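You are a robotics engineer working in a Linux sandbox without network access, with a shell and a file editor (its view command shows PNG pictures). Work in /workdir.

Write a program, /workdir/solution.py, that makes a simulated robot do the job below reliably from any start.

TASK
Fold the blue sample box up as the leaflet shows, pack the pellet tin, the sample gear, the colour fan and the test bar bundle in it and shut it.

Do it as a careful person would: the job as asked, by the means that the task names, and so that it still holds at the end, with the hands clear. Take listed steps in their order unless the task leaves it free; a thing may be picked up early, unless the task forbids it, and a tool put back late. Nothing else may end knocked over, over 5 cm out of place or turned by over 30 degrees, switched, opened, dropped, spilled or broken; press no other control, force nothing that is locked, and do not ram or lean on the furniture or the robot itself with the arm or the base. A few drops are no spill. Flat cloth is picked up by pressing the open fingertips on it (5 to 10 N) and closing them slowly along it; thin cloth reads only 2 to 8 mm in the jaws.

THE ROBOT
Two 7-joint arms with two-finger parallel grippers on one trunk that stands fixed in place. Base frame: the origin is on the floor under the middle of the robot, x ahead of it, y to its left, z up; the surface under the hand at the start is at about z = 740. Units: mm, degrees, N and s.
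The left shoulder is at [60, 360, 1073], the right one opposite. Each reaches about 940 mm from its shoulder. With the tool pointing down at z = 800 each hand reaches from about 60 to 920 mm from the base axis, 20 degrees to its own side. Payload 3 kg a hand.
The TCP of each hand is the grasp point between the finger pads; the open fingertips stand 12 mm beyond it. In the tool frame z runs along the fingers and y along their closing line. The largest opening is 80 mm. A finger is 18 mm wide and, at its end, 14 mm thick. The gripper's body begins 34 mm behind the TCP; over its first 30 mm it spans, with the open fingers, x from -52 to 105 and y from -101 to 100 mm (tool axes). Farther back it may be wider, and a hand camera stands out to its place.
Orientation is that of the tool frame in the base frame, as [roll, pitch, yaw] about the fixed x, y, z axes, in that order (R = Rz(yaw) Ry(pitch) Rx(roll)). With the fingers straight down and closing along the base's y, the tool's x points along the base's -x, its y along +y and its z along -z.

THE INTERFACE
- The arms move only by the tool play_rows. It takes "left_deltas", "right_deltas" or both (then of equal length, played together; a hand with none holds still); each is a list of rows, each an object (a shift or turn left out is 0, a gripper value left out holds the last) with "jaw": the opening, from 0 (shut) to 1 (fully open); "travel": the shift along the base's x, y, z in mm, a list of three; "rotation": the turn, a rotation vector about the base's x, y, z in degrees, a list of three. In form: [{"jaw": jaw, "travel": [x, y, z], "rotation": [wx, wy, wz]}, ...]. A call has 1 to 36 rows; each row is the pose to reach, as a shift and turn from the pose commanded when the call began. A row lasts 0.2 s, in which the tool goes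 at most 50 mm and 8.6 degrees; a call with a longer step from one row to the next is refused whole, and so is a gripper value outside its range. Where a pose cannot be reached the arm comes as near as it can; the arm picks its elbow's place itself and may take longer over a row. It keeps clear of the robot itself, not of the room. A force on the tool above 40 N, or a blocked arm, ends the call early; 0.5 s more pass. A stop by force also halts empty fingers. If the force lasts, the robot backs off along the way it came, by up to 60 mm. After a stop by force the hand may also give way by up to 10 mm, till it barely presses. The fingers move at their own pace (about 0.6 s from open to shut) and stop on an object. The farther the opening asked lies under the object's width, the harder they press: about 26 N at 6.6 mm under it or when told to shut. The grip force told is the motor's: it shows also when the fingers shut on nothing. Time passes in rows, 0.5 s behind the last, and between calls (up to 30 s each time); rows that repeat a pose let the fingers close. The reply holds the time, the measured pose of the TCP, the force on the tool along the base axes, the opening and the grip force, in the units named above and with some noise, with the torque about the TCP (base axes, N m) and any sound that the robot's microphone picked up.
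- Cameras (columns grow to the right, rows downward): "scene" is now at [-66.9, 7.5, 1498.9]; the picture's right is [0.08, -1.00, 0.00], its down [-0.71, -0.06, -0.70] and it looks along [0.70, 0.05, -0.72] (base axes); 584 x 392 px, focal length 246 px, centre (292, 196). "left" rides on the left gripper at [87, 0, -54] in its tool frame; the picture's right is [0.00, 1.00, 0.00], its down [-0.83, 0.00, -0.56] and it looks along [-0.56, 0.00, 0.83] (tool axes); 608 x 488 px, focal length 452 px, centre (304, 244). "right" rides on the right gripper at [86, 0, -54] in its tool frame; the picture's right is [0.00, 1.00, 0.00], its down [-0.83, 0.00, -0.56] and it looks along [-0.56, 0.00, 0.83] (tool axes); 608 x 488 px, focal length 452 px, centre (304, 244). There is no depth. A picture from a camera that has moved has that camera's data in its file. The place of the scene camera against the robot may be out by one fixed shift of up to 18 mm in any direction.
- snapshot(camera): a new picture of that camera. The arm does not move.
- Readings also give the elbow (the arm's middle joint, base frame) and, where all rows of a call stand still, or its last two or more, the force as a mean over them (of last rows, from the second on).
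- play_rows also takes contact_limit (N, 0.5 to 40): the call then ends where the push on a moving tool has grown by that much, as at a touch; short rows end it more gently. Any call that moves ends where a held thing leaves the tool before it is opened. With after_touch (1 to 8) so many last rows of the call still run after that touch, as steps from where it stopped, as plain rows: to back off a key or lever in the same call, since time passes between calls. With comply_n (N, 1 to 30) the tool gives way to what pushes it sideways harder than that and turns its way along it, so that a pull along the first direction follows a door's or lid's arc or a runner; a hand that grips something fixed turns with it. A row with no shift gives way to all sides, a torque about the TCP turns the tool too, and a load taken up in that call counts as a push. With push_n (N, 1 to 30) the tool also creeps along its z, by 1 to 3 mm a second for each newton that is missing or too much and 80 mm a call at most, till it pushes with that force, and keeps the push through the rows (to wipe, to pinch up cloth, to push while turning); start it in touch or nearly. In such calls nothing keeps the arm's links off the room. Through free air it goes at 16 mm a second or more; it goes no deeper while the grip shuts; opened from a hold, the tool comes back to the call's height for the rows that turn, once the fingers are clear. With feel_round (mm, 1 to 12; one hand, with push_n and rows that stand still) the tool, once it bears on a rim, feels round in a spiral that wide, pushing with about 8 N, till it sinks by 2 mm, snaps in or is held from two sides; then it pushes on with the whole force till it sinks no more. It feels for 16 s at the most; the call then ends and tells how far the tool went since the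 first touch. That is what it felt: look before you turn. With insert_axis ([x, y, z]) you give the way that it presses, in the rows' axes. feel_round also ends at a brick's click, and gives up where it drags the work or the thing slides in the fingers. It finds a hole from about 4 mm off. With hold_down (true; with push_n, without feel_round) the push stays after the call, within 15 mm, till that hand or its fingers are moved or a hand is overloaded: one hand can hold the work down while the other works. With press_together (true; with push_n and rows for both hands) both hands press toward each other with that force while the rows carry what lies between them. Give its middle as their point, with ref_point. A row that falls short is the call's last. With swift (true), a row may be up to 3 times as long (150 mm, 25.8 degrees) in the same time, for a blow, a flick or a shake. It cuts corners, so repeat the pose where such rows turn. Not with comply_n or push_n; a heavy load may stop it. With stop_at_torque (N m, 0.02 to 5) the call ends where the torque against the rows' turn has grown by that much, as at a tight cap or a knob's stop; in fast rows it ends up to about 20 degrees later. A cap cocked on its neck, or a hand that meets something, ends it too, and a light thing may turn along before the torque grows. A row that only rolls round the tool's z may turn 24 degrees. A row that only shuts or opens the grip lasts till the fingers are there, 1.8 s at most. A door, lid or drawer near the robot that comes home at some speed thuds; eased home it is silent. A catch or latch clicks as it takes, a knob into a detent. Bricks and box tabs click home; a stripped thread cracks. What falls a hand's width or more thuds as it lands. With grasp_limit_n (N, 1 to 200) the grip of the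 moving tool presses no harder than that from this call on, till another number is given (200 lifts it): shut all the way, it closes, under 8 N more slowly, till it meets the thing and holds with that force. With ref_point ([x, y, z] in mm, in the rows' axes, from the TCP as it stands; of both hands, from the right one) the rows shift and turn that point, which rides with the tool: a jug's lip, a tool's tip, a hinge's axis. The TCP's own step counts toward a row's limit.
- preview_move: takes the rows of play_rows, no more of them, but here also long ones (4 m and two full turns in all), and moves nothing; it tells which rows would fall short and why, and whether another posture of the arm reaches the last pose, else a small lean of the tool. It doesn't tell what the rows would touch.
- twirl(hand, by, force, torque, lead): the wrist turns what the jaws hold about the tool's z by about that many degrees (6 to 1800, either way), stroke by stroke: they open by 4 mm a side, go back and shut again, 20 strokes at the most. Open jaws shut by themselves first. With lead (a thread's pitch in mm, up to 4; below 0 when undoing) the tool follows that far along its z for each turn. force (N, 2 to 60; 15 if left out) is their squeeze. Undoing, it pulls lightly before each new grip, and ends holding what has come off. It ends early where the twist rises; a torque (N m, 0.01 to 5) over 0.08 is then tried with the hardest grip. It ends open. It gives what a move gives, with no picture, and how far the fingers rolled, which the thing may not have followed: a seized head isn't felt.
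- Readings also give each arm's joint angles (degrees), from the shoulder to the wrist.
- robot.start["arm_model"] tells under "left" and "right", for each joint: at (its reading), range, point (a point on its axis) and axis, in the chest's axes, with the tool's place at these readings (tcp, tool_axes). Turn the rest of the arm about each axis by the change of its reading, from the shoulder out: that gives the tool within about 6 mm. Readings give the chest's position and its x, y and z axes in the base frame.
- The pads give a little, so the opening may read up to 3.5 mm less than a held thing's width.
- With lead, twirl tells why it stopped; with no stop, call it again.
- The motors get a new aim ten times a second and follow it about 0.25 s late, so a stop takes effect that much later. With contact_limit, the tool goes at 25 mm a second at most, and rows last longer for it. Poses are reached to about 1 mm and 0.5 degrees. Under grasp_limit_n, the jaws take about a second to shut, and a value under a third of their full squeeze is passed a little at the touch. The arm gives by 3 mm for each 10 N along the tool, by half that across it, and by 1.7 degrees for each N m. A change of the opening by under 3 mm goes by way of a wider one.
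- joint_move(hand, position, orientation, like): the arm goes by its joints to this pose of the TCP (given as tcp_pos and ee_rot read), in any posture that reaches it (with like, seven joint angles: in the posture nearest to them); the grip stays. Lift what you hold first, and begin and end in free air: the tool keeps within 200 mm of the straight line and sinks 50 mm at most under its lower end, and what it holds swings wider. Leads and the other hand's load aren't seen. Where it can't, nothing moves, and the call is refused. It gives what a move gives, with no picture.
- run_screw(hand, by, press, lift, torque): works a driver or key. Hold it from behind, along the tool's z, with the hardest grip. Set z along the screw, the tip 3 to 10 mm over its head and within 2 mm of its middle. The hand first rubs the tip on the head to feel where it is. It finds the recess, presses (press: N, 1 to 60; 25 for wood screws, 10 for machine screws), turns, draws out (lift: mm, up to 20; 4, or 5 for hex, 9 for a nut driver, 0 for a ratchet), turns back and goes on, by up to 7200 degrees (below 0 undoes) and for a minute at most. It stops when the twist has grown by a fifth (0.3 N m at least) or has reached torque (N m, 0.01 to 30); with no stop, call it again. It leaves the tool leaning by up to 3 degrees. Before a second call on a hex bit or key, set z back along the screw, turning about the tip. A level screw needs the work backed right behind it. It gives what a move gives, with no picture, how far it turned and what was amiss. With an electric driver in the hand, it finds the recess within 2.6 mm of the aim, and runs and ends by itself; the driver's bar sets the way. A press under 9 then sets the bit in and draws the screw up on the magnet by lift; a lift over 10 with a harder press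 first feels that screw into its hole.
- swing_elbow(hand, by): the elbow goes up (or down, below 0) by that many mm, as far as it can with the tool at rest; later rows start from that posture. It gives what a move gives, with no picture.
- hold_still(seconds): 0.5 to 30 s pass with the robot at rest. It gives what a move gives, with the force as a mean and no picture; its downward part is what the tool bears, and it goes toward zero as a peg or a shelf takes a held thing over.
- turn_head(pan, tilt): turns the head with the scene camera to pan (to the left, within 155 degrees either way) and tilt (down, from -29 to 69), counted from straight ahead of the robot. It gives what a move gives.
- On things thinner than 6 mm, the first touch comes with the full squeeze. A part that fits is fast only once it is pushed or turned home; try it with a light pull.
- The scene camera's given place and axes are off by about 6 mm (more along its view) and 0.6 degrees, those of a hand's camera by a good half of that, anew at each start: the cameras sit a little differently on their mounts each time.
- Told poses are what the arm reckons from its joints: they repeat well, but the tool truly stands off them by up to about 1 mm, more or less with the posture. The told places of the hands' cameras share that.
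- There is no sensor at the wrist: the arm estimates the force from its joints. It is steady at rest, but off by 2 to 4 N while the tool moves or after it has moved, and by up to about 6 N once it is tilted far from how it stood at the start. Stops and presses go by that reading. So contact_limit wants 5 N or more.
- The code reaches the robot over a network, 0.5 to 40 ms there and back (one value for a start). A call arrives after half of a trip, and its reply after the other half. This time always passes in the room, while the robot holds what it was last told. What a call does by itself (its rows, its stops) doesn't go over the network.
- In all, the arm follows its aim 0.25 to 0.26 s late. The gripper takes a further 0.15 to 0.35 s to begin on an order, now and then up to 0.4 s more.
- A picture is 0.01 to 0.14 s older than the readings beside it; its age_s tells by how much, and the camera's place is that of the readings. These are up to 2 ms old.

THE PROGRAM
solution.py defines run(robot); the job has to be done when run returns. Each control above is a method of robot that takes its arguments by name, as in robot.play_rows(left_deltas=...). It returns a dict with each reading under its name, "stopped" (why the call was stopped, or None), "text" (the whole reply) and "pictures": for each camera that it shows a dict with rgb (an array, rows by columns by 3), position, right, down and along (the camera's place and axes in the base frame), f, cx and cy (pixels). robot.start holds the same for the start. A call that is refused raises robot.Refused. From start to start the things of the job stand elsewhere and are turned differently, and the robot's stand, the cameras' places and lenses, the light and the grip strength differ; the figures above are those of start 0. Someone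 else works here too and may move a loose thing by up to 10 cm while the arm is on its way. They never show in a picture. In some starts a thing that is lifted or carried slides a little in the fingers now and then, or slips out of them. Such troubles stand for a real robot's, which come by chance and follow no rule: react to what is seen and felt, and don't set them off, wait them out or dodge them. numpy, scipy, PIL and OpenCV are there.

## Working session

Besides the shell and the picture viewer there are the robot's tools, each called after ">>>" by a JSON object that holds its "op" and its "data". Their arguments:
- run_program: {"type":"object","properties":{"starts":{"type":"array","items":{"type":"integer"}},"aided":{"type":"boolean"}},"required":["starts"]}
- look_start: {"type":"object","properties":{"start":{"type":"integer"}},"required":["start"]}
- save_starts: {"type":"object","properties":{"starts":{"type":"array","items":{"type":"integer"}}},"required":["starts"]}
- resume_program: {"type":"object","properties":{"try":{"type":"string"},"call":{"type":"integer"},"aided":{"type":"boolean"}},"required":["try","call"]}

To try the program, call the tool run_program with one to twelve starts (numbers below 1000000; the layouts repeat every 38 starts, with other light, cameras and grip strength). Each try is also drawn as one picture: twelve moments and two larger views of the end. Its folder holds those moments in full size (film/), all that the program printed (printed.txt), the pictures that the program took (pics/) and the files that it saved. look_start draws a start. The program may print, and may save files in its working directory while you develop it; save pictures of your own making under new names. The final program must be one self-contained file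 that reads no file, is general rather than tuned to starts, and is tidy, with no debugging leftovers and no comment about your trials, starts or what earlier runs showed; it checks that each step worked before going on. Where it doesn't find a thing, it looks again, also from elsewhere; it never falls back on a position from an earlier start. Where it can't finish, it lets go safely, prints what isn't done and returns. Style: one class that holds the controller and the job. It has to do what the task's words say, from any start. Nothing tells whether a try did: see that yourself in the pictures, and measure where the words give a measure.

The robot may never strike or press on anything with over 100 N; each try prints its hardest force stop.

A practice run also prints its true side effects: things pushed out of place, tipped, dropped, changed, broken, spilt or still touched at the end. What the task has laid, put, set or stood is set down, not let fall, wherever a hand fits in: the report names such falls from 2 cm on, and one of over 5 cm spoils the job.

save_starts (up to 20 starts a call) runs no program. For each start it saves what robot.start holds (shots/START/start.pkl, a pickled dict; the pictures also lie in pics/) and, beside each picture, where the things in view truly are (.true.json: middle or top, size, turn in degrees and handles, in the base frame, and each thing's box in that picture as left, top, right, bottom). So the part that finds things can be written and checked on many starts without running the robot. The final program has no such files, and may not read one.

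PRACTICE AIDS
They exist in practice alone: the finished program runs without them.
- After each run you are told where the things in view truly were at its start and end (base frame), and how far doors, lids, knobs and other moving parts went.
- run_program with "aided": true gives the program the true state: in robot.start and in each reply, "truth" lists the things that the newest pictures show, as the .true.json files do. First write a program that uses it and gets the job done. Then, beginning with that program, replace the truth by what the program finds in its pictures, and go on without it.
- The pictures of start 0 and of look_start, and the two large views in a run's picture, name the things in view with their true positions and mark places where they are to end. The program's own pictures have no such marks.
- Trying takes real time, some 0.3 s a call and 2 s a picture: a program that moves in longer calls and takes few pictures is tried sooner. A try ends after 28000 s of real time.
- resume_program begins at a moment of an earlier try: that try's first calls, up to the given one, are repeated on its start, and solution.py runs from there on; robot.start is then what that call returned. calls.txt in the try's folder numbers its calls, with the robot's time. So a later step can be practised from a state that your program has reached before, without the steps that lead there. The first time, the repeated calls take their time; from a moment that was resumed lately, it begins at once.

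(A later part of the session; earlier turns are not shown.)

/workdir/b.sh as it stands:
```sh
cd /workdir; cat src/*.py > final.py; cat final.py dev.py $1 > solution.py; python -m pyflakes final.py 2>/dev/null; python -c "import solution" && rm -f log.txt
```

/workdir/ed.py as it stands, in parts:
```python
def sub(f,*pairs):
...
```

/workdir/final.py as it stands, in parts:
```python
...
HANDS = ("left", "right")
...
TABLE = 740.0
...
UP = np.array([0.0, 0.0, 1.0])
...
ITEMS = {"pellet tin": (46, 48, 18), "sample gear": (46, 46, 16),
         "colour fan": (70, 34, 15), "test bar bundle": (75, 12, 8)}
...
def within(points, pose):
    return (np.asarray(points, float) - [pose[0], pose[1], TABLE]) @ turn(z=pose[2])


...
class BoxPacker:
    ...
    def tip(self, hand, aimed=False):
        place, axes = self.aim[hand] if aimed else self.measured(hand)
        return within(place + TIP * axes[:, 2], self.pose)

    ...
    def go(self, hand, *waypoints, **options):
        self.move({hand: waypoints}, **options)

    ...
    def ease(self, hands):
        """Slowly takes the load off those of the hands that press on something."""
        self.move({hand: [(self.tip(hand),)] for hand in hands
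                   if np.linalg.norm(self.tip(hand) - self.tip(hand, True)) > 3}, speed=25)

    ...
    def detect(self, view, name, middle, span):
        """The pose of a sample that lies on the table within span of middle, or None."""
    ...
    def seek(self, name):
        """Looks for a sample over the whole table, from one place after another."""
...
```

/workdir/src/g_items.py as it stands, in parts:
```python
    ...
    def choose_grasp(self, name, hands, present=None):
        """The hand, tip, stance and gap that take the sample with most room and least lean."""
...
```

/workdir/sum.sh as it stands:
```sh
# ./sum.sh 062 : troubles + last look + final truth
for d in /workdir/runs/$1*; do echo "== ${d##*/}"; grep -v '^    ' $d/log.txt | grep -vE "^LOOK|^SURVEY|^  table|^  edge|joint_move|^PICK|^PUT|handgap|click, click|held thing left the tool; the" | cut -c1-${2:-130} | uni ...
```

View /workdir/pics/m.png

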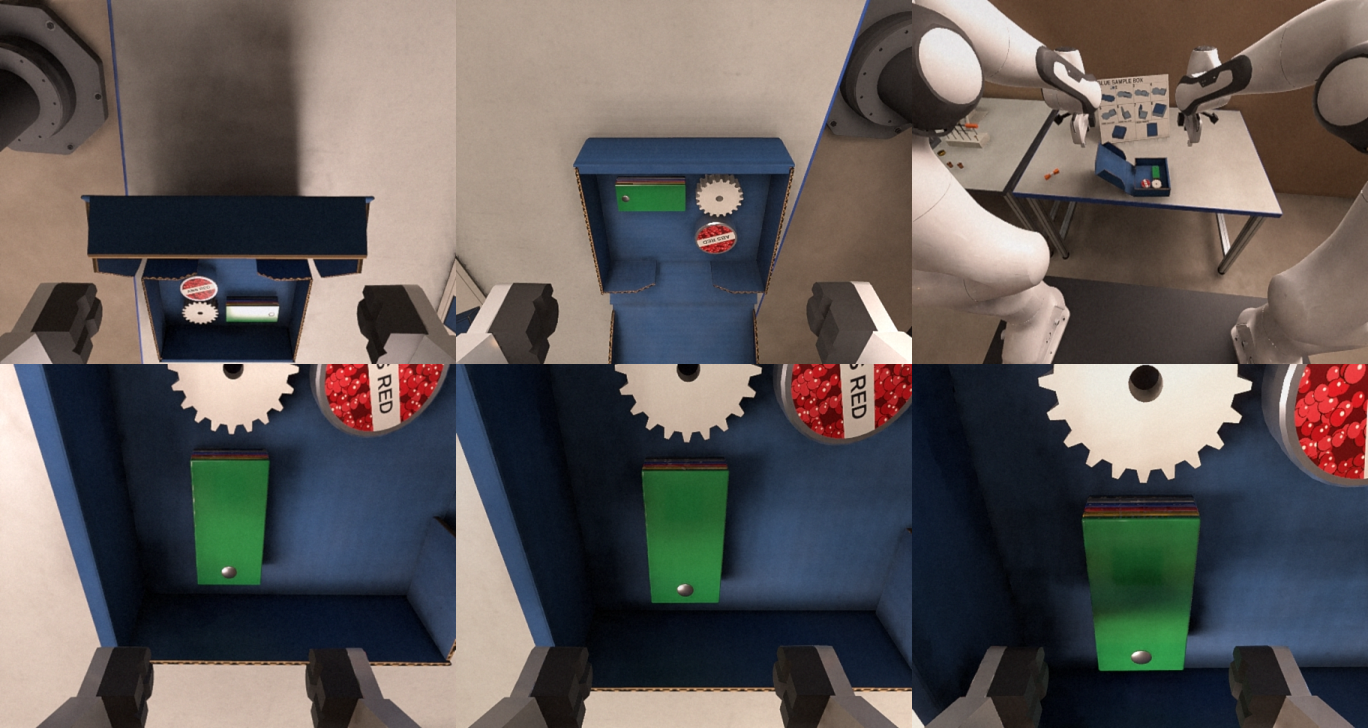

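```bash
cd /workdir && awk '/^LOOK 160/,/^LOOK 211/' runs/062_start0/log.txt | cut -c1-170; echo; awk '/^LOOK 12[0-9]/,/^LOOK 14[0-9]/' runs/062_start3/log.txt | cut -c1-170 | tail -22
```

```text
LOOK 160 334s far back ear near back ear 598.0,16.8,4.6 box -0.9,-0.6,-0.0 q0.76 NS=89/85 FS=89/85 NFE=89/91 FFE=90/93 NBE=91/92 FBE=91/94
    161 341s l[-20.1,45.6,15.1]F[-3,2,2]g0 r[49.7,-216.8,6.1]F[-1,-1,0]g0 box -1.1,-0.5,0.1
    162 342s l[-19.9,46.3,8.8]F[-3,0,9]g0 box -1.1,0.0,0.0
    163 344s l[-20.0,46.5,7.7]F[-5,1,18]g0 box -1.1,0.0,0.0
    164 345s r[49.6,-216.8,0.3]F[-1,-1,4]g0 box -1.1,0.0,0.1
  table 0.3
    165 346s r[49.4,-216.8,1.5]F[0,-1,-0]g0 box -1.1,0.0,0.1
    166 348s r[50.3,-209.0,2.1]F[-2,-7,2]g0 box -1.0,0.3,0.2
  edge -0.0 box -1.0,0.3,0.2
    167 348s r[50.6,-208.7,2.1]F[1,-8,2]g0 box -0.6,0.5,0.2
    168 351s r[49.9,-164.5,73.1]F[1,-0,2]g0 box -0.6,1.2,0.3 FW=4 WT=-2
    169 355s r[49.7,-79.9,70.4]F[1,1,2]g0 box -0.6,1.1,0.2
    170 358s r[49.5,-192.9,76.8]F[-0,0,0]g0 box -0.6,1.1,0.2
    171 358s r[49.7,-182.6,37.4]F[1,-1,1]g0 box -0.6,1.1,0.2
    172 363s r[49.5,-87.9,46.5]F[1,-1,1]g38 box -0.5,1.0,0.3
  !!handgap 4
    173 369s r[49.9,-75.4,14.0]F[-0,-1,1]g26 box -0.5,1.0,0.3
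  !!handgap 7
    174 370s l[-19.5,47.3,9.0]F[-4,2,5]g0 box -0.5,1.0,0.3
    175 372s r[49.1,-83.7,16.0]F[-4,-0,1]g4 box -0.4,0.1,-0.8 FFE=89
    176 374s r[50.4,-82.0,9.9]F[-9,-2,18]g3 box 1.5,0.1,0.6 FS=92 FFE=90
    177 375s r[50.3,-85.2,13.8]F[-2,-1,1]g6 box 1.1,0.1,0.7 FFE=87
    178 377s r[49.0,-83.4,15.4]F[-2,1,-1]g4 box 0.9,-1.0,-0.0 FS=90 FFE=90
    179 379s r[51.2,-82.3,13.1]F[-11,-2,20]g3 box 2.3,-0.9,1.0 FS=92
    180 380s r[50.0,-85.8,14.4]F[-1,0,1]g6 box 2.2,-0.8,1.0 FFE=86
    181 382s r[48.7,-83.4,15.3]F[-2,2,-0]g4 box 2.0,-1.9,0.4 FFE=90
    182 384s r[51.2,-82.1,14.3]F[-8,-3,23]g3 box 2.9,-1.2,1.4
    183 386s r[50.2,-85.3,13.7]F[-1,-1,0]g5 box 2.9,-1.2,1.4 FFE=88
    184 387s r[49.7,-82.2,18.8]F[-1,-2,0]g24 box 2.9,-1.2,1.4 FS=90 FFE=89
    185 388s r[49.2,-83.4,80.1]F[-1,-2,0]g24 box 2.9,-1.2,1.4
    186 394s l[-0.2,290.3,230.2]F[-1,-0,1]g80 r[-0.6,-149.8,230.0]F[0,-1,1]g80 box 2.8,-1.0,1.3
LOOK 189 394s front wall 601.7,16.6,6.0 box -0.9,-0.5,-0.1 q0.75 NS=89/85 FS=94/90 NFE=89/91 FFE=90/89 NBE=91/92 FBE=91/94 FW=3/4
    190 400s l[-19.8,46.2,15.3]F[-2,2,2]g0 r[50.2,-217.1,7.1]F[-1,1,1]g0 box -0.8,-0.4,-0.1
    191 402s l[-20.0,46.1,8.6]F[-3,-1,10]g0 box -0.7,-0.5,-0.2
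    192 403s l[-19.9,46.2,7.5]F[-4,0,19]g0 box -0.7,-0.5,-0.2
    193 405s r[49.6,-216.6,0.3]F[-6,0,6]g0 box -0.7,-0.5,-0.1
  table 0.3
    194 406s r[49.6,-215.7,1.4]F[-1,-0,1]g0 box -0.7,-0.5,-0.1
    195 407s r[50.4,-209.4,1.4]F[0,-6,1]g0 box -0.7,-0.4,-0.0
  edge -0.4 box -0.7,-0.4,-0.0
    196 408s r[50.5,-209.4,1.4]F[0,-7,1]g0 box -0.7,-0.4,-0.0
    197 411s r[49.5,-164.5,72.7]F[1,-3,1]g0 box -0.7,0.5,0.1 FW=40 WT=11 IW=10
    198 415s r[51.0,-82.6,70.0]F[2,-6,1]g0 box -0.2,1.5,0.4 NFE=99 FFE=103 FW=91 WT=19 IW=11
    199 417s r[49.9,-192.5,77.6]F[-0,-1,1]g0 box -0.3,1.5,0.3 NFE=91 FFE=93 FW=46 WT=6 IW=1
    200 418s r[49.8,-182.2,36.3]F[1,1,1]g0 box -0.3,1.5,0.3
    201 422s r[53.5,-96.3,48.3]F[5,-13,3]g37 box 2.0,4.2,1.9 NFE=107 FFE=119 FW=92 WT=36 IW=7
  !!handgap 4
    202 429s r[49.8,-73.8,15.4]F[0,2,3]g27 box 2.5,2.4,2.0 NS=90 NFE=90 FFE=90 FW=89 WT=97 IW=62
  !!handgap 6
    203 430s l[-18.4,48.0,9.4]F[-3,1,6]g0 box 2.5,2.2,2.0
    204 431s r[49.9,-83.0,17.2]F[0,-0,3]g13 box 4.0,-2.2,0.5 WT=72 IW=101
  > 205 heard: click, click
    205 433s r[50.9,-83.6,15.4]F[-11,-8,27]g9 box 4.4,-1.0,0.9 FW=90 WT=80
    206 435s r[50.9,-83.1,18.3]F[-1,-1,-1]g24 box 4.6,-1.0,0.9 WT=84 IW=95
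    207 436s r[50.5,-83.0,79.8]F[-1,-1,0]g24 box 4.6,-1.0,0.9
    208 442s l[-0.1,289.9,230.5]F[-2,1,0]g80 r[0.8,-149.7,230.1]F[-1,-0,1]g80 box 4.2,-1.0,0.7
LOOK 211 442s front wall 606.9,16.1,6.9 box -1.0,0.0,-0.1 q0.92 NS=94/90 FS=94/90 NFE=89/90 FFE=90/90 NBE=91/92 FBE=91/94 FW=87/90 WT=82/84 IW=97/95

    133 297s r[50.4,-210.3,1.5]F[0,-5,0]g0 box -0.5,-1.1,-0.1
  edge -1.3 box -0.5,-1.1,-0.1
    134 297s r[50.5,-210.1,1.5]F[0,-4,-0]g0 box -0.4,-0.7,-0.1
    135 300s r[51.3,-168.0,74.2]F[1,-5,2]g0 box -0.3,0.1,0.1 FW=32 WT=18 IW=14
    136 304s r[50.6,-81.8,70.6]F[-2,-2,1]g0 box -0.3,0.1,0.1 FW=50 WT=86 IW=9
    137 306s r[50.3,-193.8,77.2]F[-2,1,-0]g0 box -0.4,0.1,0.0 FW=22 WT=43 IW=1
    138 307s r[49.7,-184.2,37.2]F[-2,0,1]g0 box -0.2,0.1,-0.0
    139 312s r[50.1,-88.6,48.0]F[-2,-0,4]g39 box -0.2,0.1,0.0 FFE=95 FW=89 WT=70 IW=5
  !!handgap 4
    140 319s r[50.1,-75.5,14.7]F[-1,3,4]g26 box 0.0,-0.0,-0.1 NS=90 FS=90 NFE=91 FFE=91 FW=90 WT=98 IW=60
  !!handgap 7
    141 320s l[-19.3,47.3,9.3]F[1,-1,5]g0 box 0.1,-0.1,-0.2
  > 142 stopped in row 3 (left hand): the force on the tool passed its limit at 40 N (the readings are from after the stop); the commanded pose is now the measured one
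    142 321s r[49.5,-80.4,17.4]F[-3,3,6]g12 box -1.0,1.4,-0.2 WT=70 IW=106
Interrupted: stopped in row 3 (left hand): the force on the tool passed its limit at 40 N (the readings are from after the stop); the commanded pose is now the measured o
  !!handgap 6
    143 322s r[49.7,-81.5,15.1]F[-1,2,-0]g26 box -0.5,1.4,-0.1 IW=109
  !!handgap 5
    144 324s r[49.8,-81.3,95.7]F[-0,1,-0]g26 box -0.7,1.4,-0.3
  !!handgap 6
    145 329s l[0.0,290.3,229.5]F[1,-0,-1]g80 r[0.2,-150.6,228.3]F[-0,1,-0]g80 box -0.8,2.1,-0.2
LOOK 148 329s front wall 597.3,14.5,3.6 box -0.4,-1.5,-0.2 q0.82 NS=94/90 FS=94/90 NFE=89/90 FFE=90/90 NBE=93/93 FBE=91/92 FW=88/90 WT=82/70 IW=97/109
```

```bash
cd /workdir && python - <<'E'
from ed import sub
sub('h','''        self.ease(["left"])
        for _ in range(3):''','''        self.go("left", (self.tip("left") + 3.5 * UP,), speed=25)
        for _ in range(3):''')
sub('e','''        length, width, level = ITEMS[name]
''','''        length, width, level = ITEMS[name]
        level += 3 * (np.abs(within([*middle[:2], TABLE], self.pose)) < 85).all()
''')
sub('f',('''        seen = set()
''','''        return seen
'''),'''        seen = set()
        for name in ITEMS:
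            around = (self.items[name], 150) if name in self.items else (self.table.mean(0), 700)
            found = [pose for view in views if (pose := self.detect(view, name, *around)) is not None]
            if name in self.items:
                found.sort(key=lambda pose: np.linalg.norm((pose - around[0])[:2]))
            if found:
                self.items[name] = found[0]
                seen.add(name)
''')
E
cat ed.py; sed -n 1,25p src/f_look.py; grep -n everywhere src/*.py
```

```text
def sub(f,*pairs):
    f='/workdir/'+(f if '.' in f else __import__('glob').glob('/workdir/src/'+f+'_*.py')[0][9:])
    s=open(f).read()
    for a,b in zip(pairs[::2],pairs[1::2]):
        if isinstance(a,tuple):
            i=s.index(a[0]); j=s.index(a[1],i) if a[1] else len(s); s=s[:i]+b+s[j:]
        else:
            assert a in s,(f,a); s=s.replace(a,b)
    open(f,'w').write(s)
    # Looking

    def shoot(self, *cameras):
        return [self.develop(camera, self.robot.snapshot(camera=camera)["pictures"][camera]) for camera in cameras]

    def note_items(self, views, everywhere=False):
        """Updates the places of the samples that these pictures show; gives their names."""
        seen = set()
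        for name in ITEMS:
            around = (self.items[name], 150) if name in self.items else (self.table.mean(0), 700)
            found = [pose for view in views if (pose := self.detect(view, name, *around)) is not None]
            if name in self.items:
                found.sort(key=lambda pose: np.linalg.norm((pose - around[0])[:2]))
            if found:
                self.items[name] = found[0]
                seen.add(name)
        return seen

    def survey(self):
        """Finds the table, the leaflet, the blank and the samples, and calibrates the cameras on the blank."""
        for pan, tilt in ((5, 48), (20, 45), (-15, 45)):
            self.stand_by(*HANDS)
            self.reading = self.robot.turn_head(pan=pan, tilt=tilt)
            views = self.shoot(*CAMERAS)
            self.mounts = {camera: np.zeros(6) for camera in CAMERAS}
src/f_look.py:6:    def note_items(self, views, everywhere=False):
src/f_look.py:40:        for name in set(ITEMS) - self.note_items(views, everywhere=True):
src/f_look.py:49:            if name in self.note_items(self.shoot(*CAMERAS), everywhere=True):
```

```bash
cd /workdir && python - <<'E'
from ed import sub
sub('f',', everywhere=False','',', everywhere=True','')
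sub('g','''        return self.angles["front wall"] > 70 and (np''','''        return name in self.items and self.angles["front wall"] > 70 and (np''',
'''        hand, tip, axes, gap = self.choose_grasp(name, HANDS)
''','''        if name not in self.items:
            self.seek(name)
        hand, tip, axes, gap = self.choose_grasp(name, HANDS)
''')
E
./b.sh
```

```text
(no output)
```

>>> {"op": "run_program", "data": {"starts": [3,4,5,14,18,6,7,8], "aided": true}}

```text
start 3: the program ran to its end; ended at 712 s after 353 calls; force stops 0; side effects: none; picture: runs/063_start3/film.png
truly, at the start (base frame, mm): blue sample box middle [680.0, -79.0, 741.0], turned 5.0 degrees; pellet tin middle [551.0, -295.0, 749.0], turned -156.0 degrees; blue sample box inside top [680.0, -77.0, 743.0], turned 5.0 degrees; sample gear middle [585.0, -383.0, 748.0], turned -81.0 degrees; colour fan middle [760.0, 390.0, 748.0], turned -156.0 degrees; test bar bundle middle [882.0, 208.0, 748.0], turned -41.0 degrees; blue sample box left lid wing middle [554.0, 133.0, 741.0], turned to 0.0 degrees (shut 90.0, open 0.0); blue sample box lid middle [661.0, 139.0, 741.0], turned to 0.0 degrees (shut 90.0, open 0.0); blue sample box inner wall middle [694.0, -248.0, 741.0], turned to -0.0 degrees (shut 90.0, open 0.0); blue sample box wall top middle [692.0, -220.0, 741.0], turned to -0.0 degrees (shut 90.0, open 0.0); blue sample box left back ear middle [553.0, 22.0, 741.0], turned to 0.0 degrees (shut 90.0, open 0.0); blue sample box left front ear middle [573.0, -201.0, 741.0], turned to -0.0 degrees (shut 90.0, open 0.0); blue sample box front wall middle [689.0, -191.0, 741.0], turned to -0.0 degrees (shut 90.0, open 0.0); blue sample box lid flap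 middle [652.0, 242.0, 741.0], turned to 0.0 degrees (shut 90.0, open 0.0); blue sample box back wall middle [670.0, 33.0, 741.0], turned to -0.0 degrees (shut 90.0, open 0.0); blue sample box right lid wing middle [767.0, 152.0, 741.0], turned to 0.0 degrees (shut 90.0, open 0.0)
truly, at the end (base frame, mm): blue sample box middle [610.0, 11.0, 741.0], turned 2.0 degrees; pellet tin middle [573.0, 38.0, 752.0], turned -96.0 degrees; blue sample box inside top [610.0, 13.0, 743.0], turned 2.0 degrees; sample gear middle [575.0, -16.0, 751.0], turned -22.0 degrees; colour fan middle [646.0, -12.0, 751.0], turned -178.0 degrees; test bar bundle middle [882.0, 208.0, 748.0], turned -41.0 degrees; blue sample box lid flap middle [599.0, 264.0, 893.0], turned to 59.2 degrees (shut 90.0, open 0.0); blue sample box left lid wing middle [517.0, 189.0, 840.0], turned to 95.2 degrees (shut 90.0, open 0.0)
truly, parts that move: blue sample box left lid wing turns from 90 (shut) to 0 (open) degrees: 0 at the start, -0.1 to 160.7 on the way, 95.2 at the end; blue sample box lid turns from 90 (shut) to 0 (open) degrees: 0 at the start, -0.5 to 7.8 on the way, -0.5 at the end; blue sample box inner wall turns from 90 (shut) to 0 (open) degrees: -0 at the start, -0 to 107.7 on the way, 95.5 at the end; blue sample box wall top turns from 90 (shut) to 0 (open) degrees: -0 at the start, -0.2 to 97.9 on the way, 83.7 at the end; blue sample box left back ear turns from 90 (shut) to 0 (open) degrees: 0 at the start, -57.8 to 157.6 on the way, 92.4 at the end; blue sample box left front ear turns from 90 (shut) to 0 (open) degrees: -0 at the start, -52.8 to 157.7 on the way, 89.6 at the end; blue sample box front wall turns from 90 (shut) to 0 (open) degrees: -0 at the start, -0 to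 90.4 on the way, 89.5 at the end; blue sample box lid flap turns from 90 (shut) to 0 (open) degrees: 0 at the start, 0 to 104 on the way, 59.2 at the end

start 4: the program ran to its end; ended at 805 s after 389 calls; force stops 0; side effects: none; picture: runs/063_start4/film.png
truly, at the start (base frame, mm): blue sample box middle [537.0, -134.0, 741.0], turned 4.0 degrees; pellet tin middle [824.0, -393.0, 749.0], turned 66.0 degrees; blue sample box inside top [537.0, -133.0, 743.0], turned 4.0 degrees; sample gear middle [562.0, -463.0, 748.0], turned 61.0 degrees; colour fan middle [523.0, 295.0, 748.0], turned -147.0 degrees; test bar bundle middle [815.0, 240.0, 748.0], turned -10.0 degrees; blue sample box lid middle [522.0, 84.0, 741.0], turned to 0.0 degrees (shut 90.0, open 0.0); blue sample box left lid wing middle [415.0, 80.0, 741.0], turned to 0.0 degrees (shut 90.0, open 0.0); blue sample box left front ear middle [428.0, -255.0, 741.0], turned to -0.0 degrees (shut 90.0, open 0.0); blue sample box back wall middle [529.0, -22.0, 741.0], turned to -0.0 degrees (shut 90.0, open 0.0); blue sample box lid flap middle [515.0, 186.0, 741.0], turned to 0.0 degrees (shut 90.0, open 0.0); blue sample box inner wall middle [549.0, -304.0, 741.0], turned to -0.0 degrees (shut 90.0, open 0.0); blue sample box wall top middle [547.0, -275.0, 741.0], turned to -0.0 degrees (shut 90.0, open 0.0); blue sample box left back ear middle [413.0, -31.0, 741.0], turned to 0.0 degrees (shut 90.0, open 0.0); blue sample box front wall middle [545.0, -246.0, 741.0], turned to -0.0 degrees (shut 90.0, open 0.0); blue sample box right lid wing middle [628.0, 95.0, 741.0], turned to 0.0 degrees (shut 90.0, open 0.0)
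truly, at the end (base frame, mm): blue sample box middle [519.0, 8.0, 741.0], turned 4.0 degrees; pellet tin middle [481.0, 34.0, 752.0], turned 126.0 degrees; blue sample box inside top [519.0, 10.0, 743.0], turned 4.0 degrees; sample gear middle [484.0, -22.0, 751.0], turned 121.0 degrees; colour fan middle [552.0, -18.0, 751.0], turned -177.0 degrees; test bar bundle middle [815.0, 240.0, 748.0], turned -10.0 degrees; blue sample box lid flap middle [503.0, 259.0, 896.0], turned to 59.0 degrees (shut 90.0, open 0.0); blue sample box left lid wing middle [423.0, 183.0, 842.0], turned to 96.4 degrees (shut 90.0, open 0.0)
truly, parts that move: blue sample box lid turns from 90 (shut) to 0 (open) degrees: 0 at the start, -0.3 to 7.1 on the way, -0.3 at the end; blue sample box left lid wing turns from 90 (shut) to 0 (open) degrees: 0 at the start, -0.1 to 161.8 on the way, 96.4 at the end; blue sample box left front ear turns from 90 (shut) to 0 (open) degrees: -0 at the start, -53.1 to 156.8 on the way, 89.8 at the end; blue sample box back wall turns from 90 (shut) to 0 (open) degrees: -0 at the start, -1.2 to 39.2 on the way, 38.7 at the end; blue sample box lid flap turns from 90 (shut) to 0 (open) degrees: 0 at the start, 0 to 103.3 on the way, 59 at the end; blue sample box inner wall turns from 90 (shut) to 0 (open) degrees: -0 at the start, -0.1 to 109.6 on the way, 98.3 at the end; blue sample box wall top turns from 90 (shut) to 0 (open) degrees: -0 at the start, -0.1 to 97.6 on the way, 80.8 at the end; blue sample box left back ear turns from 90 (shut) to 0 (open) degrees: 0 at the start, -57.1 to 159.5 on the way, 93.6 at the end

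start 5: the program ran to its end; ended at 778 s after 362 calls; force stops 0; side effects: none; picture: runs/063_start5/film.png
truly, at the start (base frame, mm): blue sample box middle [676.0, 49.0, 741.0], turned 12.0 degrees; pellet tin middle [772.0, -245.0, 749.0], turned -164.0 degrees; blue sample box inside top [675.0, 51.0, 743.0], turned 12.0 degrees; sample gear middle [666.0, -222.0, 748.0], turned 27.0 degrees; colour fan middle [768.0, 486.0, 748.0], turned 109.0 degrees; test bar bundle middle [836.0, 597.0, 748.0], turned 138.0 degrees; blue sample box inner wall middle [711.0, -117.0, 741.0], turned to -0.0 degrees (shut 90.0, open 0.0); blue sample box wall top middle [705.0, -89.0, 741.0], turned to -0.0 degrees (shut 90.0, open 0.0); blue sample box left front ear middle [584.0, -85.0, 741.0], turned to -0.0 degrees (shut 90.0, open 0.0); blue sample box front wall middle [699.0, -60.0, 741.0], turned to -0.0 degrees (shut 90.0, open 0.0); blue sample box left side middle [561.0, 25.0, 741.0], turned to 0.0 degrees (shut 90.0, open 0.0); blue sample box right front ear middle [813.0, -37.0, 741.0], turned to -0.0 degrees (shut 90.0, open 0.0); blue sample box right side middle [790.0, 74.0, 741.0], turned to 0.0 degrees (shut 90.0, open 0.0); blue sample box left back ear middle [538.0, 135.0, 741.0], turned to 0.0 degrees (shut 90.0, open 0.0); blue sample box back wall middle [652.0, 159.0, 741.0], turned to -0.0 degrees (shut 90.0, open 0.0)
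truly, at the end (base frame, mm): 
truly, parts that move: blue sample box inner wall turns from 90 (shut) to 0 (open) degrees: -0 at the start, -0 to 103.9 on the way, 93.5 at the end; blue sample box wall top turns from 90 (shut) to 0 (open) degrees: -0 at the start, -0.1 to 96.7 on the way, 85.7 at the end; blue sample box left front ear turns from 90 (shut) to 0 (open) degrees: -0 at the start, -53.4 to 156.2 on the way, 89.6 at the end; blue sample box front wall turns from 90 (shut) to 0 (open) degrees: -0 at the start, -0 to 90.5 on the way, 89.5 at the end; blue sample box left side turns from 90 (shut) to 0 (open) degrees: 0 at the start, -0.5 to 154.6 on the way, 89.7 at the end; blue sample box right front ear turns from 90 (shut) to 0 (open) degrees: -0 at the start, -51.9 to 155.5 on the way, 89.6 at the end; blue sample box right side turns from 90 (shut) to 0 (open) degrees: 0 at the start, 0 to 152.7 on the way, 90.2 at the end; blue sample box left back ear turns from 90 (shut) to 0 (open) degrees: 0 at the start, -58.4 to 158.9 on the way, 89.9 at the end

start 14: the program ran to its end; ended at 832 s after 388 calls; force stops 0; side effects: none; picture: runs/063_start14/film.png
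truly, at the start (base frame, mm): blue sample box middle [561.0, 29.0, 741.0], turned 16.0 degrees; pellet tin middle [517.0, -250.0, 749.0], turned -165.0 degrees; blue sample box inside top [561.0, 31.0, 743.0], turned 16.0 degrees; sample gear middle [679.0, -344.0, 748.0], turned 34.0 degrees; colour fan middle [806.0, 263.0, 748.0], turned 31.0 degrees; test bar bundle middle [708.0, 330.0, 748.0], turned 22.0 degrees; blue sample box right lid wing middle [602.0, 273.0, 741.0], turned to 0.0 degrees (shut 90.0, open 0.0); blue sample box lid middle [500.0, 240.0, 741.0], turned to 0.0 degrees (shut 90.0, open 0.0); blue sample box right back ear middle [642.0, 169.0, 741.0], turned to 0.0 degrees (shut 90.0, open 0.0); blue sample box lid flap middle [472.0, 338.0, 741.0], turned to 0.0 degrees (shut 90.0, open 0.0); blue sample box back wall middle [530.0, 137.0, 741.0], turned to -0.0 degrees (shut 90.0, open 0.0); blue sample box left lid wing middle [397.0, 213.0, 741.0], turned to 0.0 degrees (shut 90.0, open 0.0); blue sample box right side middle [674.0, 62.0, 741.0], turned to 0.0 degrees (shut 90.0, open 0.0); blue sample box inner wall middle [608.0, -134.0, 741.0], turned to 0.0 degrees (shut 90.0, open 0.0); blue sample box wall top middle [600.0, -106.0, 741.0], turned to -0.0 degrees (shut 90.0, open 0.0); blue sample box left back ear middle [418.0, 104.0, 741.0], turned to 0.0 degrees (shut 90.0, open 0.0)
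truly, at the end (base frame, mm): 
truly, parts that move: blue sample box right lid wing turns from 90 (shut) to 0 (open) degrees: 0 at the start, -0.1 to 160.7 on the way, 95.6 at the end; blue sample box lid turns from 90 (shut) to 0 (open) degrees: 0 at the start, -0.6 to 94.6 on the way, 94.6 at the end; blue sample box right back ear turns from 90 (shut) to 0 (open) degrees: 0 at the start, -53.4 to 160 on the way, 89.6 at the end; blue sample box lid flap turns from 90 (shut) to 0 (open) degrees: 0 at the start, 0 to 104.3 on the way, 85.1 at the end; blue sample box back wall turns from 90 (shut) to 0 (open) degrees: -0 at the start, -1.6 to 90.6 on the way, 87.7 at the end; blue sample box left lid wing turns from 90 (shut) to 0 (open) degrees: 0 at the start, -0.2 to 161.3 on the way, 95.9 at the end; blue sample box right side turns from 90 (shut) to 0 (open) degrees: 0 at the start, 0 to 153.2 on the way, 89.9 at the end; blue sample box inner wall turns from 90 (shut) to 0 (open) degrees: 0 at the start, -0.1 to 107.8 on the way, 93.9 at the end

start 18: the program ran to its end; ended at 14 s after 7 calls; force stops 0; side effects: none; picture: runs/063_start18/film.png
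truly, at the start (base frame, mm): blue sample box middle [701.0, 100.0, 741.0], turned 13.0 degrees; pellet tin middle [540.0, -201.0, 749.0], turned 74.0 degrees; blue sample box inside top [701.0, 102.0, 743.0], turned 13.0 degrees; sample gear middle [705.0, -178.0, 748.0], turned -145.0 degrees; colour fan middle [824.0, 447.0, 748.0], turned -68.0 degrees; test bar bundle middle [634.0, 512.0, 748.0], turned 49.0 degrees; blue sample box left lid wing middle [549.0, 294.0, 741.0], turned to 0.0 degrees (shut 90.0, open 0.0); blue sample box left front ear middle [612.0, -35.0, 741.0], turned to -0.0 degrees (shut 90.0, open 0.0); blue sample box left back ear middle [563.0, 184.0, 741.0], turned to 0.0 degrees (shut 90.0, open 0.0); blue sample box inner wall middle [738.0, -65.0, 741.0], turned to -0.0 degrees (shut 90.0, open 0.0); blue sample box wall top middle [732.0, -38.0, 741.0], turned to -0.0 degrees (shut 90.0, open 0.0); blue sample box lid middle [654.0, 314.0, 741.0], turned to 0.0 degrees (shut 90.0, open 0.0); blue sample box lid flap middle [631.0, 414.0, 741.0], turned to 0.0 degrees (shut 90.0, open 0.0); blue sample box front wall middle [726.0, -10.0, 741.0], turned to -0.0 degrees (shut 90.0, open 0.0); blue sample box left side middle [587.0, 75.0, 741.0], turned to 0.0 degrees (shut 90.0, open 0.0); blue sample box back wall middle [677.0, 210.0, 741.0], turned to -0.0 degrees (shut 90.0, open 0.0)
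truly, at the end (base frame, mm): blue sample box middle [701.0, 100.0, 741.0], turned 13.0 degrees; pellet tin middle [540.0, -201.0, 749.0], turned 74.0 degrees; blue sample box inside top [701.0, 102.0, 743.0], turned 13.0 degrees; sample gear middle [705.0, -178.0, 748.0], turned -145.0 degrees; colour fan middle [824.0, 447.0, 748.0], turned -68.0 degrees; test bar bundle middle [634.0, 512.0, 748.0], turned 49.0 degrees
truly, parts that move: blue sample box left lid wing turns from 90 (shut) to 0 (open) degrees: 0 at the start, 0 to 0 on the way, 0 at the end; blue sample box left front ear turns from 90 (shut) to 0 (open) degrees: -0 at the start, -0 to -0 on the way, -0 at the end; blue sample box left back ear turns from 90 (shut) to 0 (open) degrees: 0 at the start, 0 to 0 on the way, 0 at the end; blue sample box inner wall turns from 90 (shut) to 0 (open) degrees: -0 at the start, -0 to -0 on the way, -0 at the end; blue sample box wall top turns from 90 (shut) to 0 (open) degrees: -0 at the start, -0 to -0 on the way, -0 at the end; blue sample box lid turns from 90 (shut) to 0 (open) degrees: 0 at the start, 0 to 0 on the way, 0 at the end; blue sample box lid flap turns from 90 (shut) to 0 (open) degrees: 0 at the start, 0 to 0 on the way, 0 at the end; blue sample box front wall turns from 90 (shut) to 0 (open) degrees: -0 at the start, -0 to -0 on the way, -0 at the end

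start 6: the program ran to its end; ended at 925 s after 446 calls; force stops 0; side effects: none; picture: runs/063_start6/film.png
truly, at the start (base frame, mm): blue sample box middle [547.0, -63.0, 741.0], turned 3.0 degrees; pellet tin middle [521.0, -315.0, 749.0], turned 54.0 degrees; blue sample box inside top [547.0, -61.0, 743.0], turned 3.0 degrees; sample gear middle [773.0, -353.0, 748.0], turned 128.0 degrees; colour fan middle [566.0, 366.0, 748.0], turned -92.0 degrees; test bar bundle middle [706.0, 271.0, 748.0], turned -68.0 degrees; blue sample box lid middle [536.0, 156.0, 741.0], turned to 0.0 degrees (shut 90.0, open 0.0); blue sample box right lid wing middle [643.0, 165.0, 741.0], turned to 0.0 degrees (shut 90.0, open 0.0); blue sample box back wall middle [541.0, 49.0, 741.0], turned to -0.0 degrees (shut 90.0, open 0.0); blue sample box lid flap middle [531.0, 258.0, 741.0], turned to 0.0 degrees (shut 90.0, open 0.0); blue sample box inner wall middle [555.0, -232.0, 741.0], turned to -0.0 degrees (shut 90.0, open 0.0); blue sample box left lid wing middle [429.0, 154.0, 741.0], turned to 0.0 degrees (shut 90.0, open 0.0); blue sample box wall top middle [554.0, -204.0, 741.0], turned to -0.0 degrees (shut 90.0, open 0.0); blue sample box right back ear middle [658.0, 54.0, 741.0], turned to 0.0 degrees (shut 90.0, open 0.0); blue sample box front wall middle [553.0, -175.0, 741.0], turned to -0.0 degrees (shut 90.0, open 0.0); blue sample box left front ear middle [436.0, -181.0, 741.0], turned to -0.0 degrees (shut 90.0, open 0.0)
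truly, at the end (base frame, mm): blue sample box middle [555.0, 8.0, 741.0], turned 3.0 degrees
truly, parts that move: blue sample box lid turns from 90 (shut) to 0 (open) degrees: 0 at the start, -0.4 to 94.4 on the way, 94.4 at the end; blue sample box right lid wing turns from 90 (shut) to 0 (open) degrees: 0 at the start, -0.1 to 162.5 on the way, 96.5 at the end; blue sample box back wall turns from 90 (shut) to 0 (open) degrees: -0 at the start, -1.6 to 90.6 on the way, 87.9 at the end; blue sample box lid flap turns from 90 (shut) to 0 (open) degrees: 0 at the start, 0 to 104.8 on the way, 85.4 at the end; blue sample box inner wall turns from 90 (shut) to 0 (open) degrees: -0 at the start, -1.2 to 108.7 on the way, 96.1 at the end; blue sample box left lid wing turns from 90 (shut) to 0 (open) degrees: 0 at the start, -0.1 to 161.1 on the way, 95.7 at the end; blue sample box wall top turns from 90 (shut) to 0 (open) degrees: -0 at the start, -1.4 to 97.3 on the way, 83.1 at the end; blue sample box right back ear turns from 90 (shut) to 0 (open) degrees: 0 at the start, -53.9 to 156.7 on the way, 91.8 at the end

start 7: the program ran to its end; ended at 944 s after 529 calls; force stops 0; side effects: sb fan on the floor; picture: runs/063_start7/film.png
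truly, at the start (base frame, mm): blue sample box middle [620.0, -88.0, 741.0], turned 1.0 degrees; pellet tin middle [486.0, -382.0, 749.0], turned -44.0 degrees; blue sample box inside top [620.0, -86.0, 743.0], turned 1.0 degrees; sample gear middle [640.0, -356.0, 748.0], turned -96.0 degrees; colour fan middle [443.0, 110.0, 748.0], turned 88.0 degrees; test bar bundle middle [722.0, 321.0, 748.0], turned 169.0 degrees; blue sample box inner wall middle [623.0, -257.0, 741.0], turned to -0.0 degrees (shut 90.0, open 0.0); blue sample box wall top middle [623.0, -229.0, 741.0], turned to -0.0 degrees (shut 90.0, open 0.0); blue sample box front wall middle [622.0, -200.0, 741.0], turned to -0.0 degrees (shut 90.0, open 0.0); blue sample box left front ear middle [505.0, -202.0, 741.0], turned to -0.0 degrees (shut 90.0, open 0.0); blue sample box left lid wing middle [510.0, 133.0, 741.0], turned to 0.0 degrees (shut 90.0, open 0.0); blue sample box left back ear middle [501.0, 22.0, 741.0], turned to 0.0 degrees (shut 90.0, open 0.0); blue sample box lid middle [617.0, 131.0, 741.0], turned to 0.0 degrees (shut 90.0, open 0.0); blue sample box back wall middle [618.0, 24.0, 741.0], turned to -0.0 degrees (shut 90.0, open 0.0); blue sample box right front ear middle [739.0, -198.0, 741.0], turned to -0.0 degrees (shut 90.0, open 0.0); blue sample box lid flap middle [615.0, 234.0, 741.0], turned to 0.0 degrees (shut 90.0, open 0.0)
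truly, at the end (base frame, mm): blue sample box middle [545.0, 11.0, 741.0], turned 2.0 degrees; pellet tin middle [508.0, 39.0, 752.0], turned 16.0 degrees; blue sample box inside top [545.0, 12.0, 743.0], turned 2.0 degrees; sample gear middle [510.0, -16.0, 751.0], turned -18.0 degrees; test bar bundle middle [763.0, 317.0, 748.0], turned 169.0 degrees; blue sample box lid flap middle [534.0, 261.0, 897.0], turned to 58.8 degrees (shut 90.0, open 0.0); blue sample box left lid wing middle [452.0, 187.0, 842.0], turned to 95.3 degrees (shut 90.0, open 0.0)
truly, parts that move: blue sample box inner wall turns from 90 (shut) to 0 (open) degrees: -0 at the start, -1.5 to 107.3 on the way, 94.7 at the end; blue sample box wall top turns from 90 (shut) to 0 (open) degrees: -0 at the start, -0.1 to 97 on the way, 84.5 at the end; blue sample box front wall turns from 90 (shut) to 0 (open) degrees: -0 at the start, -0.1 to 91.5 on the way, 89.5 at the end; blue sample box left front ear turns from 90 (shut) to 0 (open) degrees: -0 at the start, -53.5 to 155.5 on the way, 89.6 at the end; blue sample box left lid wing turns from 90 (shut) to 0 (open) degrees: 0 at the start, 0 to 160.1 on the way, 95.3 at the end; blue sample box left back ear turns from 90 (shut) to 0 (open) degrees: 0 at the start, -57.5 to 159.9 on the way, 93.9 at the end; blue sample box lid turns from 90 (shut) to 0 (open) degrees: 0 at the start, -0.6 to 6.8 on the way, -0.4 at the end; blue sample box back wall turns from 90 (shut) to 0 (open) degrees: -0 at the start, -1.6 to 89.1 on the way, 39.1 at the end

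start 8: the program ran to its end; ended at 14 s after 7 calls; force stops 0; side effects: none; picture: runs/063_start8/film.png
truly, at the start (base frame, mm): blue sample box middle [711.0, -86.0, 741.0], turned 26.0 degrees; pellet tin middle [655.0, -440.0, 749.0], turned -33.0 degrees; blue sample box inside top [710.0, -84.0, 743.0], turned 26.0 degrees; sample gear middle [520.0, -112.0, 748.0], turned 172.0 degrees; colour fan middle [563.0, 301.0, 748.0], turned 101.0 degrees; test bar bundle middle [705.0, 340.0, 748.0], turned -67.0 degrees; blue sample box left front ear middle [655.0, -238.0, 741.0], turned to -0.0 degrees (shut 90.0, open 0.0); blue sample box left side middle [605.0, -137.0, 741.0], turned to 0.0 degrees (shut 90.0, open 0.0); blue sample box lid flap middle [570.0, 203.0, 741.0], turned to 0.0 degrees (shut 90.0, open 0.0); blue sample box wall top middle [772.0, -213.0, 741.0], turned to -0.0 degrees (shut 90.0, open 0.0); blue sample box front wall middle [760.0, -187.0, 741.0], turned to -0.0 degrees (shut 90.0, open 0.0); blue sample box inner wall middle [785.0, -239.0, 741.0], turned to 0.0 degrees (shut 90.0, open 0.0); blue sample box lid middle [615.0, 111.0, 741.0], turned to 0.0 degrees (shut 90.0, open 0.0); blue sample box left lid wing middle [517.0, 68.0, 741.0], turned to 0.0 degrees (shut 90.0, open 0.0); blue sample box right lid wing middle [710.0, 161.0, 741.0], turned to 0.0 degrees (shut 90.0, open 0.0); blue sample box left back ear middle [557.0, -37.0, 741.0], turned to 0.0 degrees (shut 90.0, open 0.0)
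truly, at the end (base frame, mm): blue sample box middle [711.0, -86.0, 741.0], turned 26.0 degrees; pellet tin middle [655.0, -440.0, 749.0], turned -33.0 degrees; blue sample box inside top [710.0, -84.0, 743.0], turned 26.0 degrees; sample gear middle [520.0, -112.0, 748.0], turned 172.0 degrees; colour fan middle [563.0, 301.0, 748.0], turned 101.0 degrees; test bar bundle middle [705.0, 340.0, 748.0], turned -67.0 degrees
truly, parts that move: blue sample box left front ear turns from 90 (shut) to 0 (open) degrees: -0 at the start, -0 to -0 on the way, -0 at the end; blue sample box left side turns from 90 (shut) to 0 (open) degrees: 0 at the start, 0 to 0 on the way, 0 at the end; blue sample box lid flap turns from 90 (shut) to 0 (open) degrees: 0 at the start, 0 to 0 on the way, 0 at the end; blue sample box wall top turns from 90 (shut) to 0 (open) degrees: -0 at the start, -0 to -0 on the way, -0 at the end; blue sample box front wall turns from 90 (shut) to 0 (open) degrees: -0 at the start, -0 to -0 on the way, -0 at the end; blue sample box inner wall turns from 90 (shut) to 0 (open) degrees: 0 at the start, 0 to 0 on the way, 0 at the end; blue sample box lid turns from 90 (shut) to 0 (open) degrees: 0 at the start, 0 to 0 on the way, 0 at the end; blue sample box left lid wing turns from 90 (shut) to 0 (open) degrees: 0 at the start, 0 to 0 on the way, 0 at the end
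```

```bash
cd /workdir && ./sum.sh 063 170
```

```text
== 063_start14
Interrupted: the test bar bundle wasn't where it had been seen
The box is folded, packed and shut.
45:/92 55:/88 75:ns/86 95:fs/79 111:ff/70 128:fb/79 153:fw/87 173:nw/91 193:fw/88 213:f5/89 230:bw/84 249:/75 267:/82 289:/89 309:/87 324:/85 339:/87 360:/89 387:l5/97 
 NS=94/90 FS=94/90 NFE=96/90 FFE=95/90 NBE=92/90 FBE=91/90 FW=86/90 WT=82/85 IW=97/94 BW=88/88 LID=90/95 FL=86/85 NW=102/96 FWi=102/96
== 063_start18
  > 6 right hand out of reach, approached as far as the arm can: row 15 (row 15: the arm is stretched; short by 24.0 mm and 6.0 degrees)
Stopped: out of reach. Not done: moving the blank, folding the near side, folding the far side, folding the front ears, folding the back ears, locking the front wall, fol

== 063_start3
Interrupted: the test bar bundle wasn't where it had been seen
Stopped: packing the test bar bundle didn't work. Not done: packing the test bar bundle, shutting the lid.
45:/93 56:/89 76:ns/85 95:fs/77 111:ff/71 127:fb/80 152:fw/86 172:nw/91 191:fw/89 212:f6/88 230:bw/70 250:/71 270:/68 292:/71 307:/68 322:/68 337:/74 352:/69 
 NS=93/89 FS=94/91 NFE=90/90 FFE=93/90 NBE=91/92 FBE=92/91 FW=86/90 WT=82/84 IW=97/96 BW=38/38 FL=62/59 NW=101/95 FWi=102/97
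== 063_start4
Interrupted: the test bar bundle wasn't where it had been seen
Stopped: packing the test bar bundle didn't work. Not done: packing the test bar bundle, shutting the lid.
31:/93 42:/91 62:ns/85 82:fs/80 98:ff/73 114:fb/77 139:fw/90 159:nw/91 180:fw/85 200:f5/88 217:bw/75 237:/76 258:/77 274:/78 290:/75 306:/78 328:/80 343:/75 358:/83 373:/85 388:/79 
 NS=93/89 FS=94/90 NFE=94/90 FFE=94/90 NBE=92/94 FBE=93/93 FW=87/90 WT=82/81 IW=97/98 BW=39/39 FL=60/59 NW=102/96 FWi=101/96
== 063_start5
The box is folded, packed and shut.
46:/93 57:/90 77:ns/85 96:fs/83 112:ff/78 128:fb/80 156:fw/94 176:nw/89 195:fw/86 216:f6/89 233:bw/73 253:/74 275:/83 297:/77 334:/78 361:l5/97 
 NS=94/90 FS=94/90 NFE=89/90 FFE=91/90 NBE=89/90 FBE=92/90 FW=87/90 WT=82/86 IW=97/94 BW=87/88 LID=91/95 FL=86/85 NW=101/96 FWi=104/94
== 063_start6
Interrupted: the finger didn't meet the card's edge
Interrupted: the card isn't where the holding hand came down
The box is folded, packed and shut.
60:/87 70:/88 91:ns/88 110:fs/83 126:ff/76 143:fb/85 172:fw/78 198:fw/86 219:nw/90 234:fw/89 249:fw/90 268:fw/88 288:f5/87 295:bw/87 302:bw/88 319:bw/73 338:/76 360:/77 381:/83 403:/80 410:l5/64 417:l5/67 445:l5/98 
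 NS=94/90 FS=94/91 NFE=90/90 FFE=89/90 NBE=91/92 FBE=91/92 FW=88/90 WT=82/83 IW=97/96 BW=88/88 LID=91/94 FL=86/85 NW=97/96 FWi=106/96
== 063_start7
Interrupted: the fingers missed the colour fan
  > 111 heard: thud
Interrupted: the colour fan wasn't found
Stopped: packing the colour fan didn't work. Not done: packing the colour fan, packing the test bar bundle, shutting the lid.
30:/91 49:/91 85:/92 104:/92 114:/86 142:/87 162:ns/86 182:fs/82 198:ff/73 214:fb/82 244:fw/80 274:fw/94 294:/96 314:nw/91 334:fw/89 354:f5/86 371:bw/70 390:/76 408:/76 428:/74 453:/74 478:/74 503:/73 528:/75 
 NS=93/89 FS=95/91 NFE=88/90 FFE=90/90 NBE=92/94 FBE=91/94 FW=86/90 WT=82/84 IW=97/95 BW=39/39 FL=61/59 NW=101/95 FWi=102/96
== 063_start8
  > 6 right hand out of reach, approached as far as the arm can: row 17 (row 17: the arm is stretched; short by 17.0 mm and 5.0 degrees)
Stopped: out of reach. Not done: moving the blank, folding the near side, folding the far side, folding the front ears, folding the back ears, locking the front wall, fol

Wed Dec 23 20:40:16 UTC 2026
```

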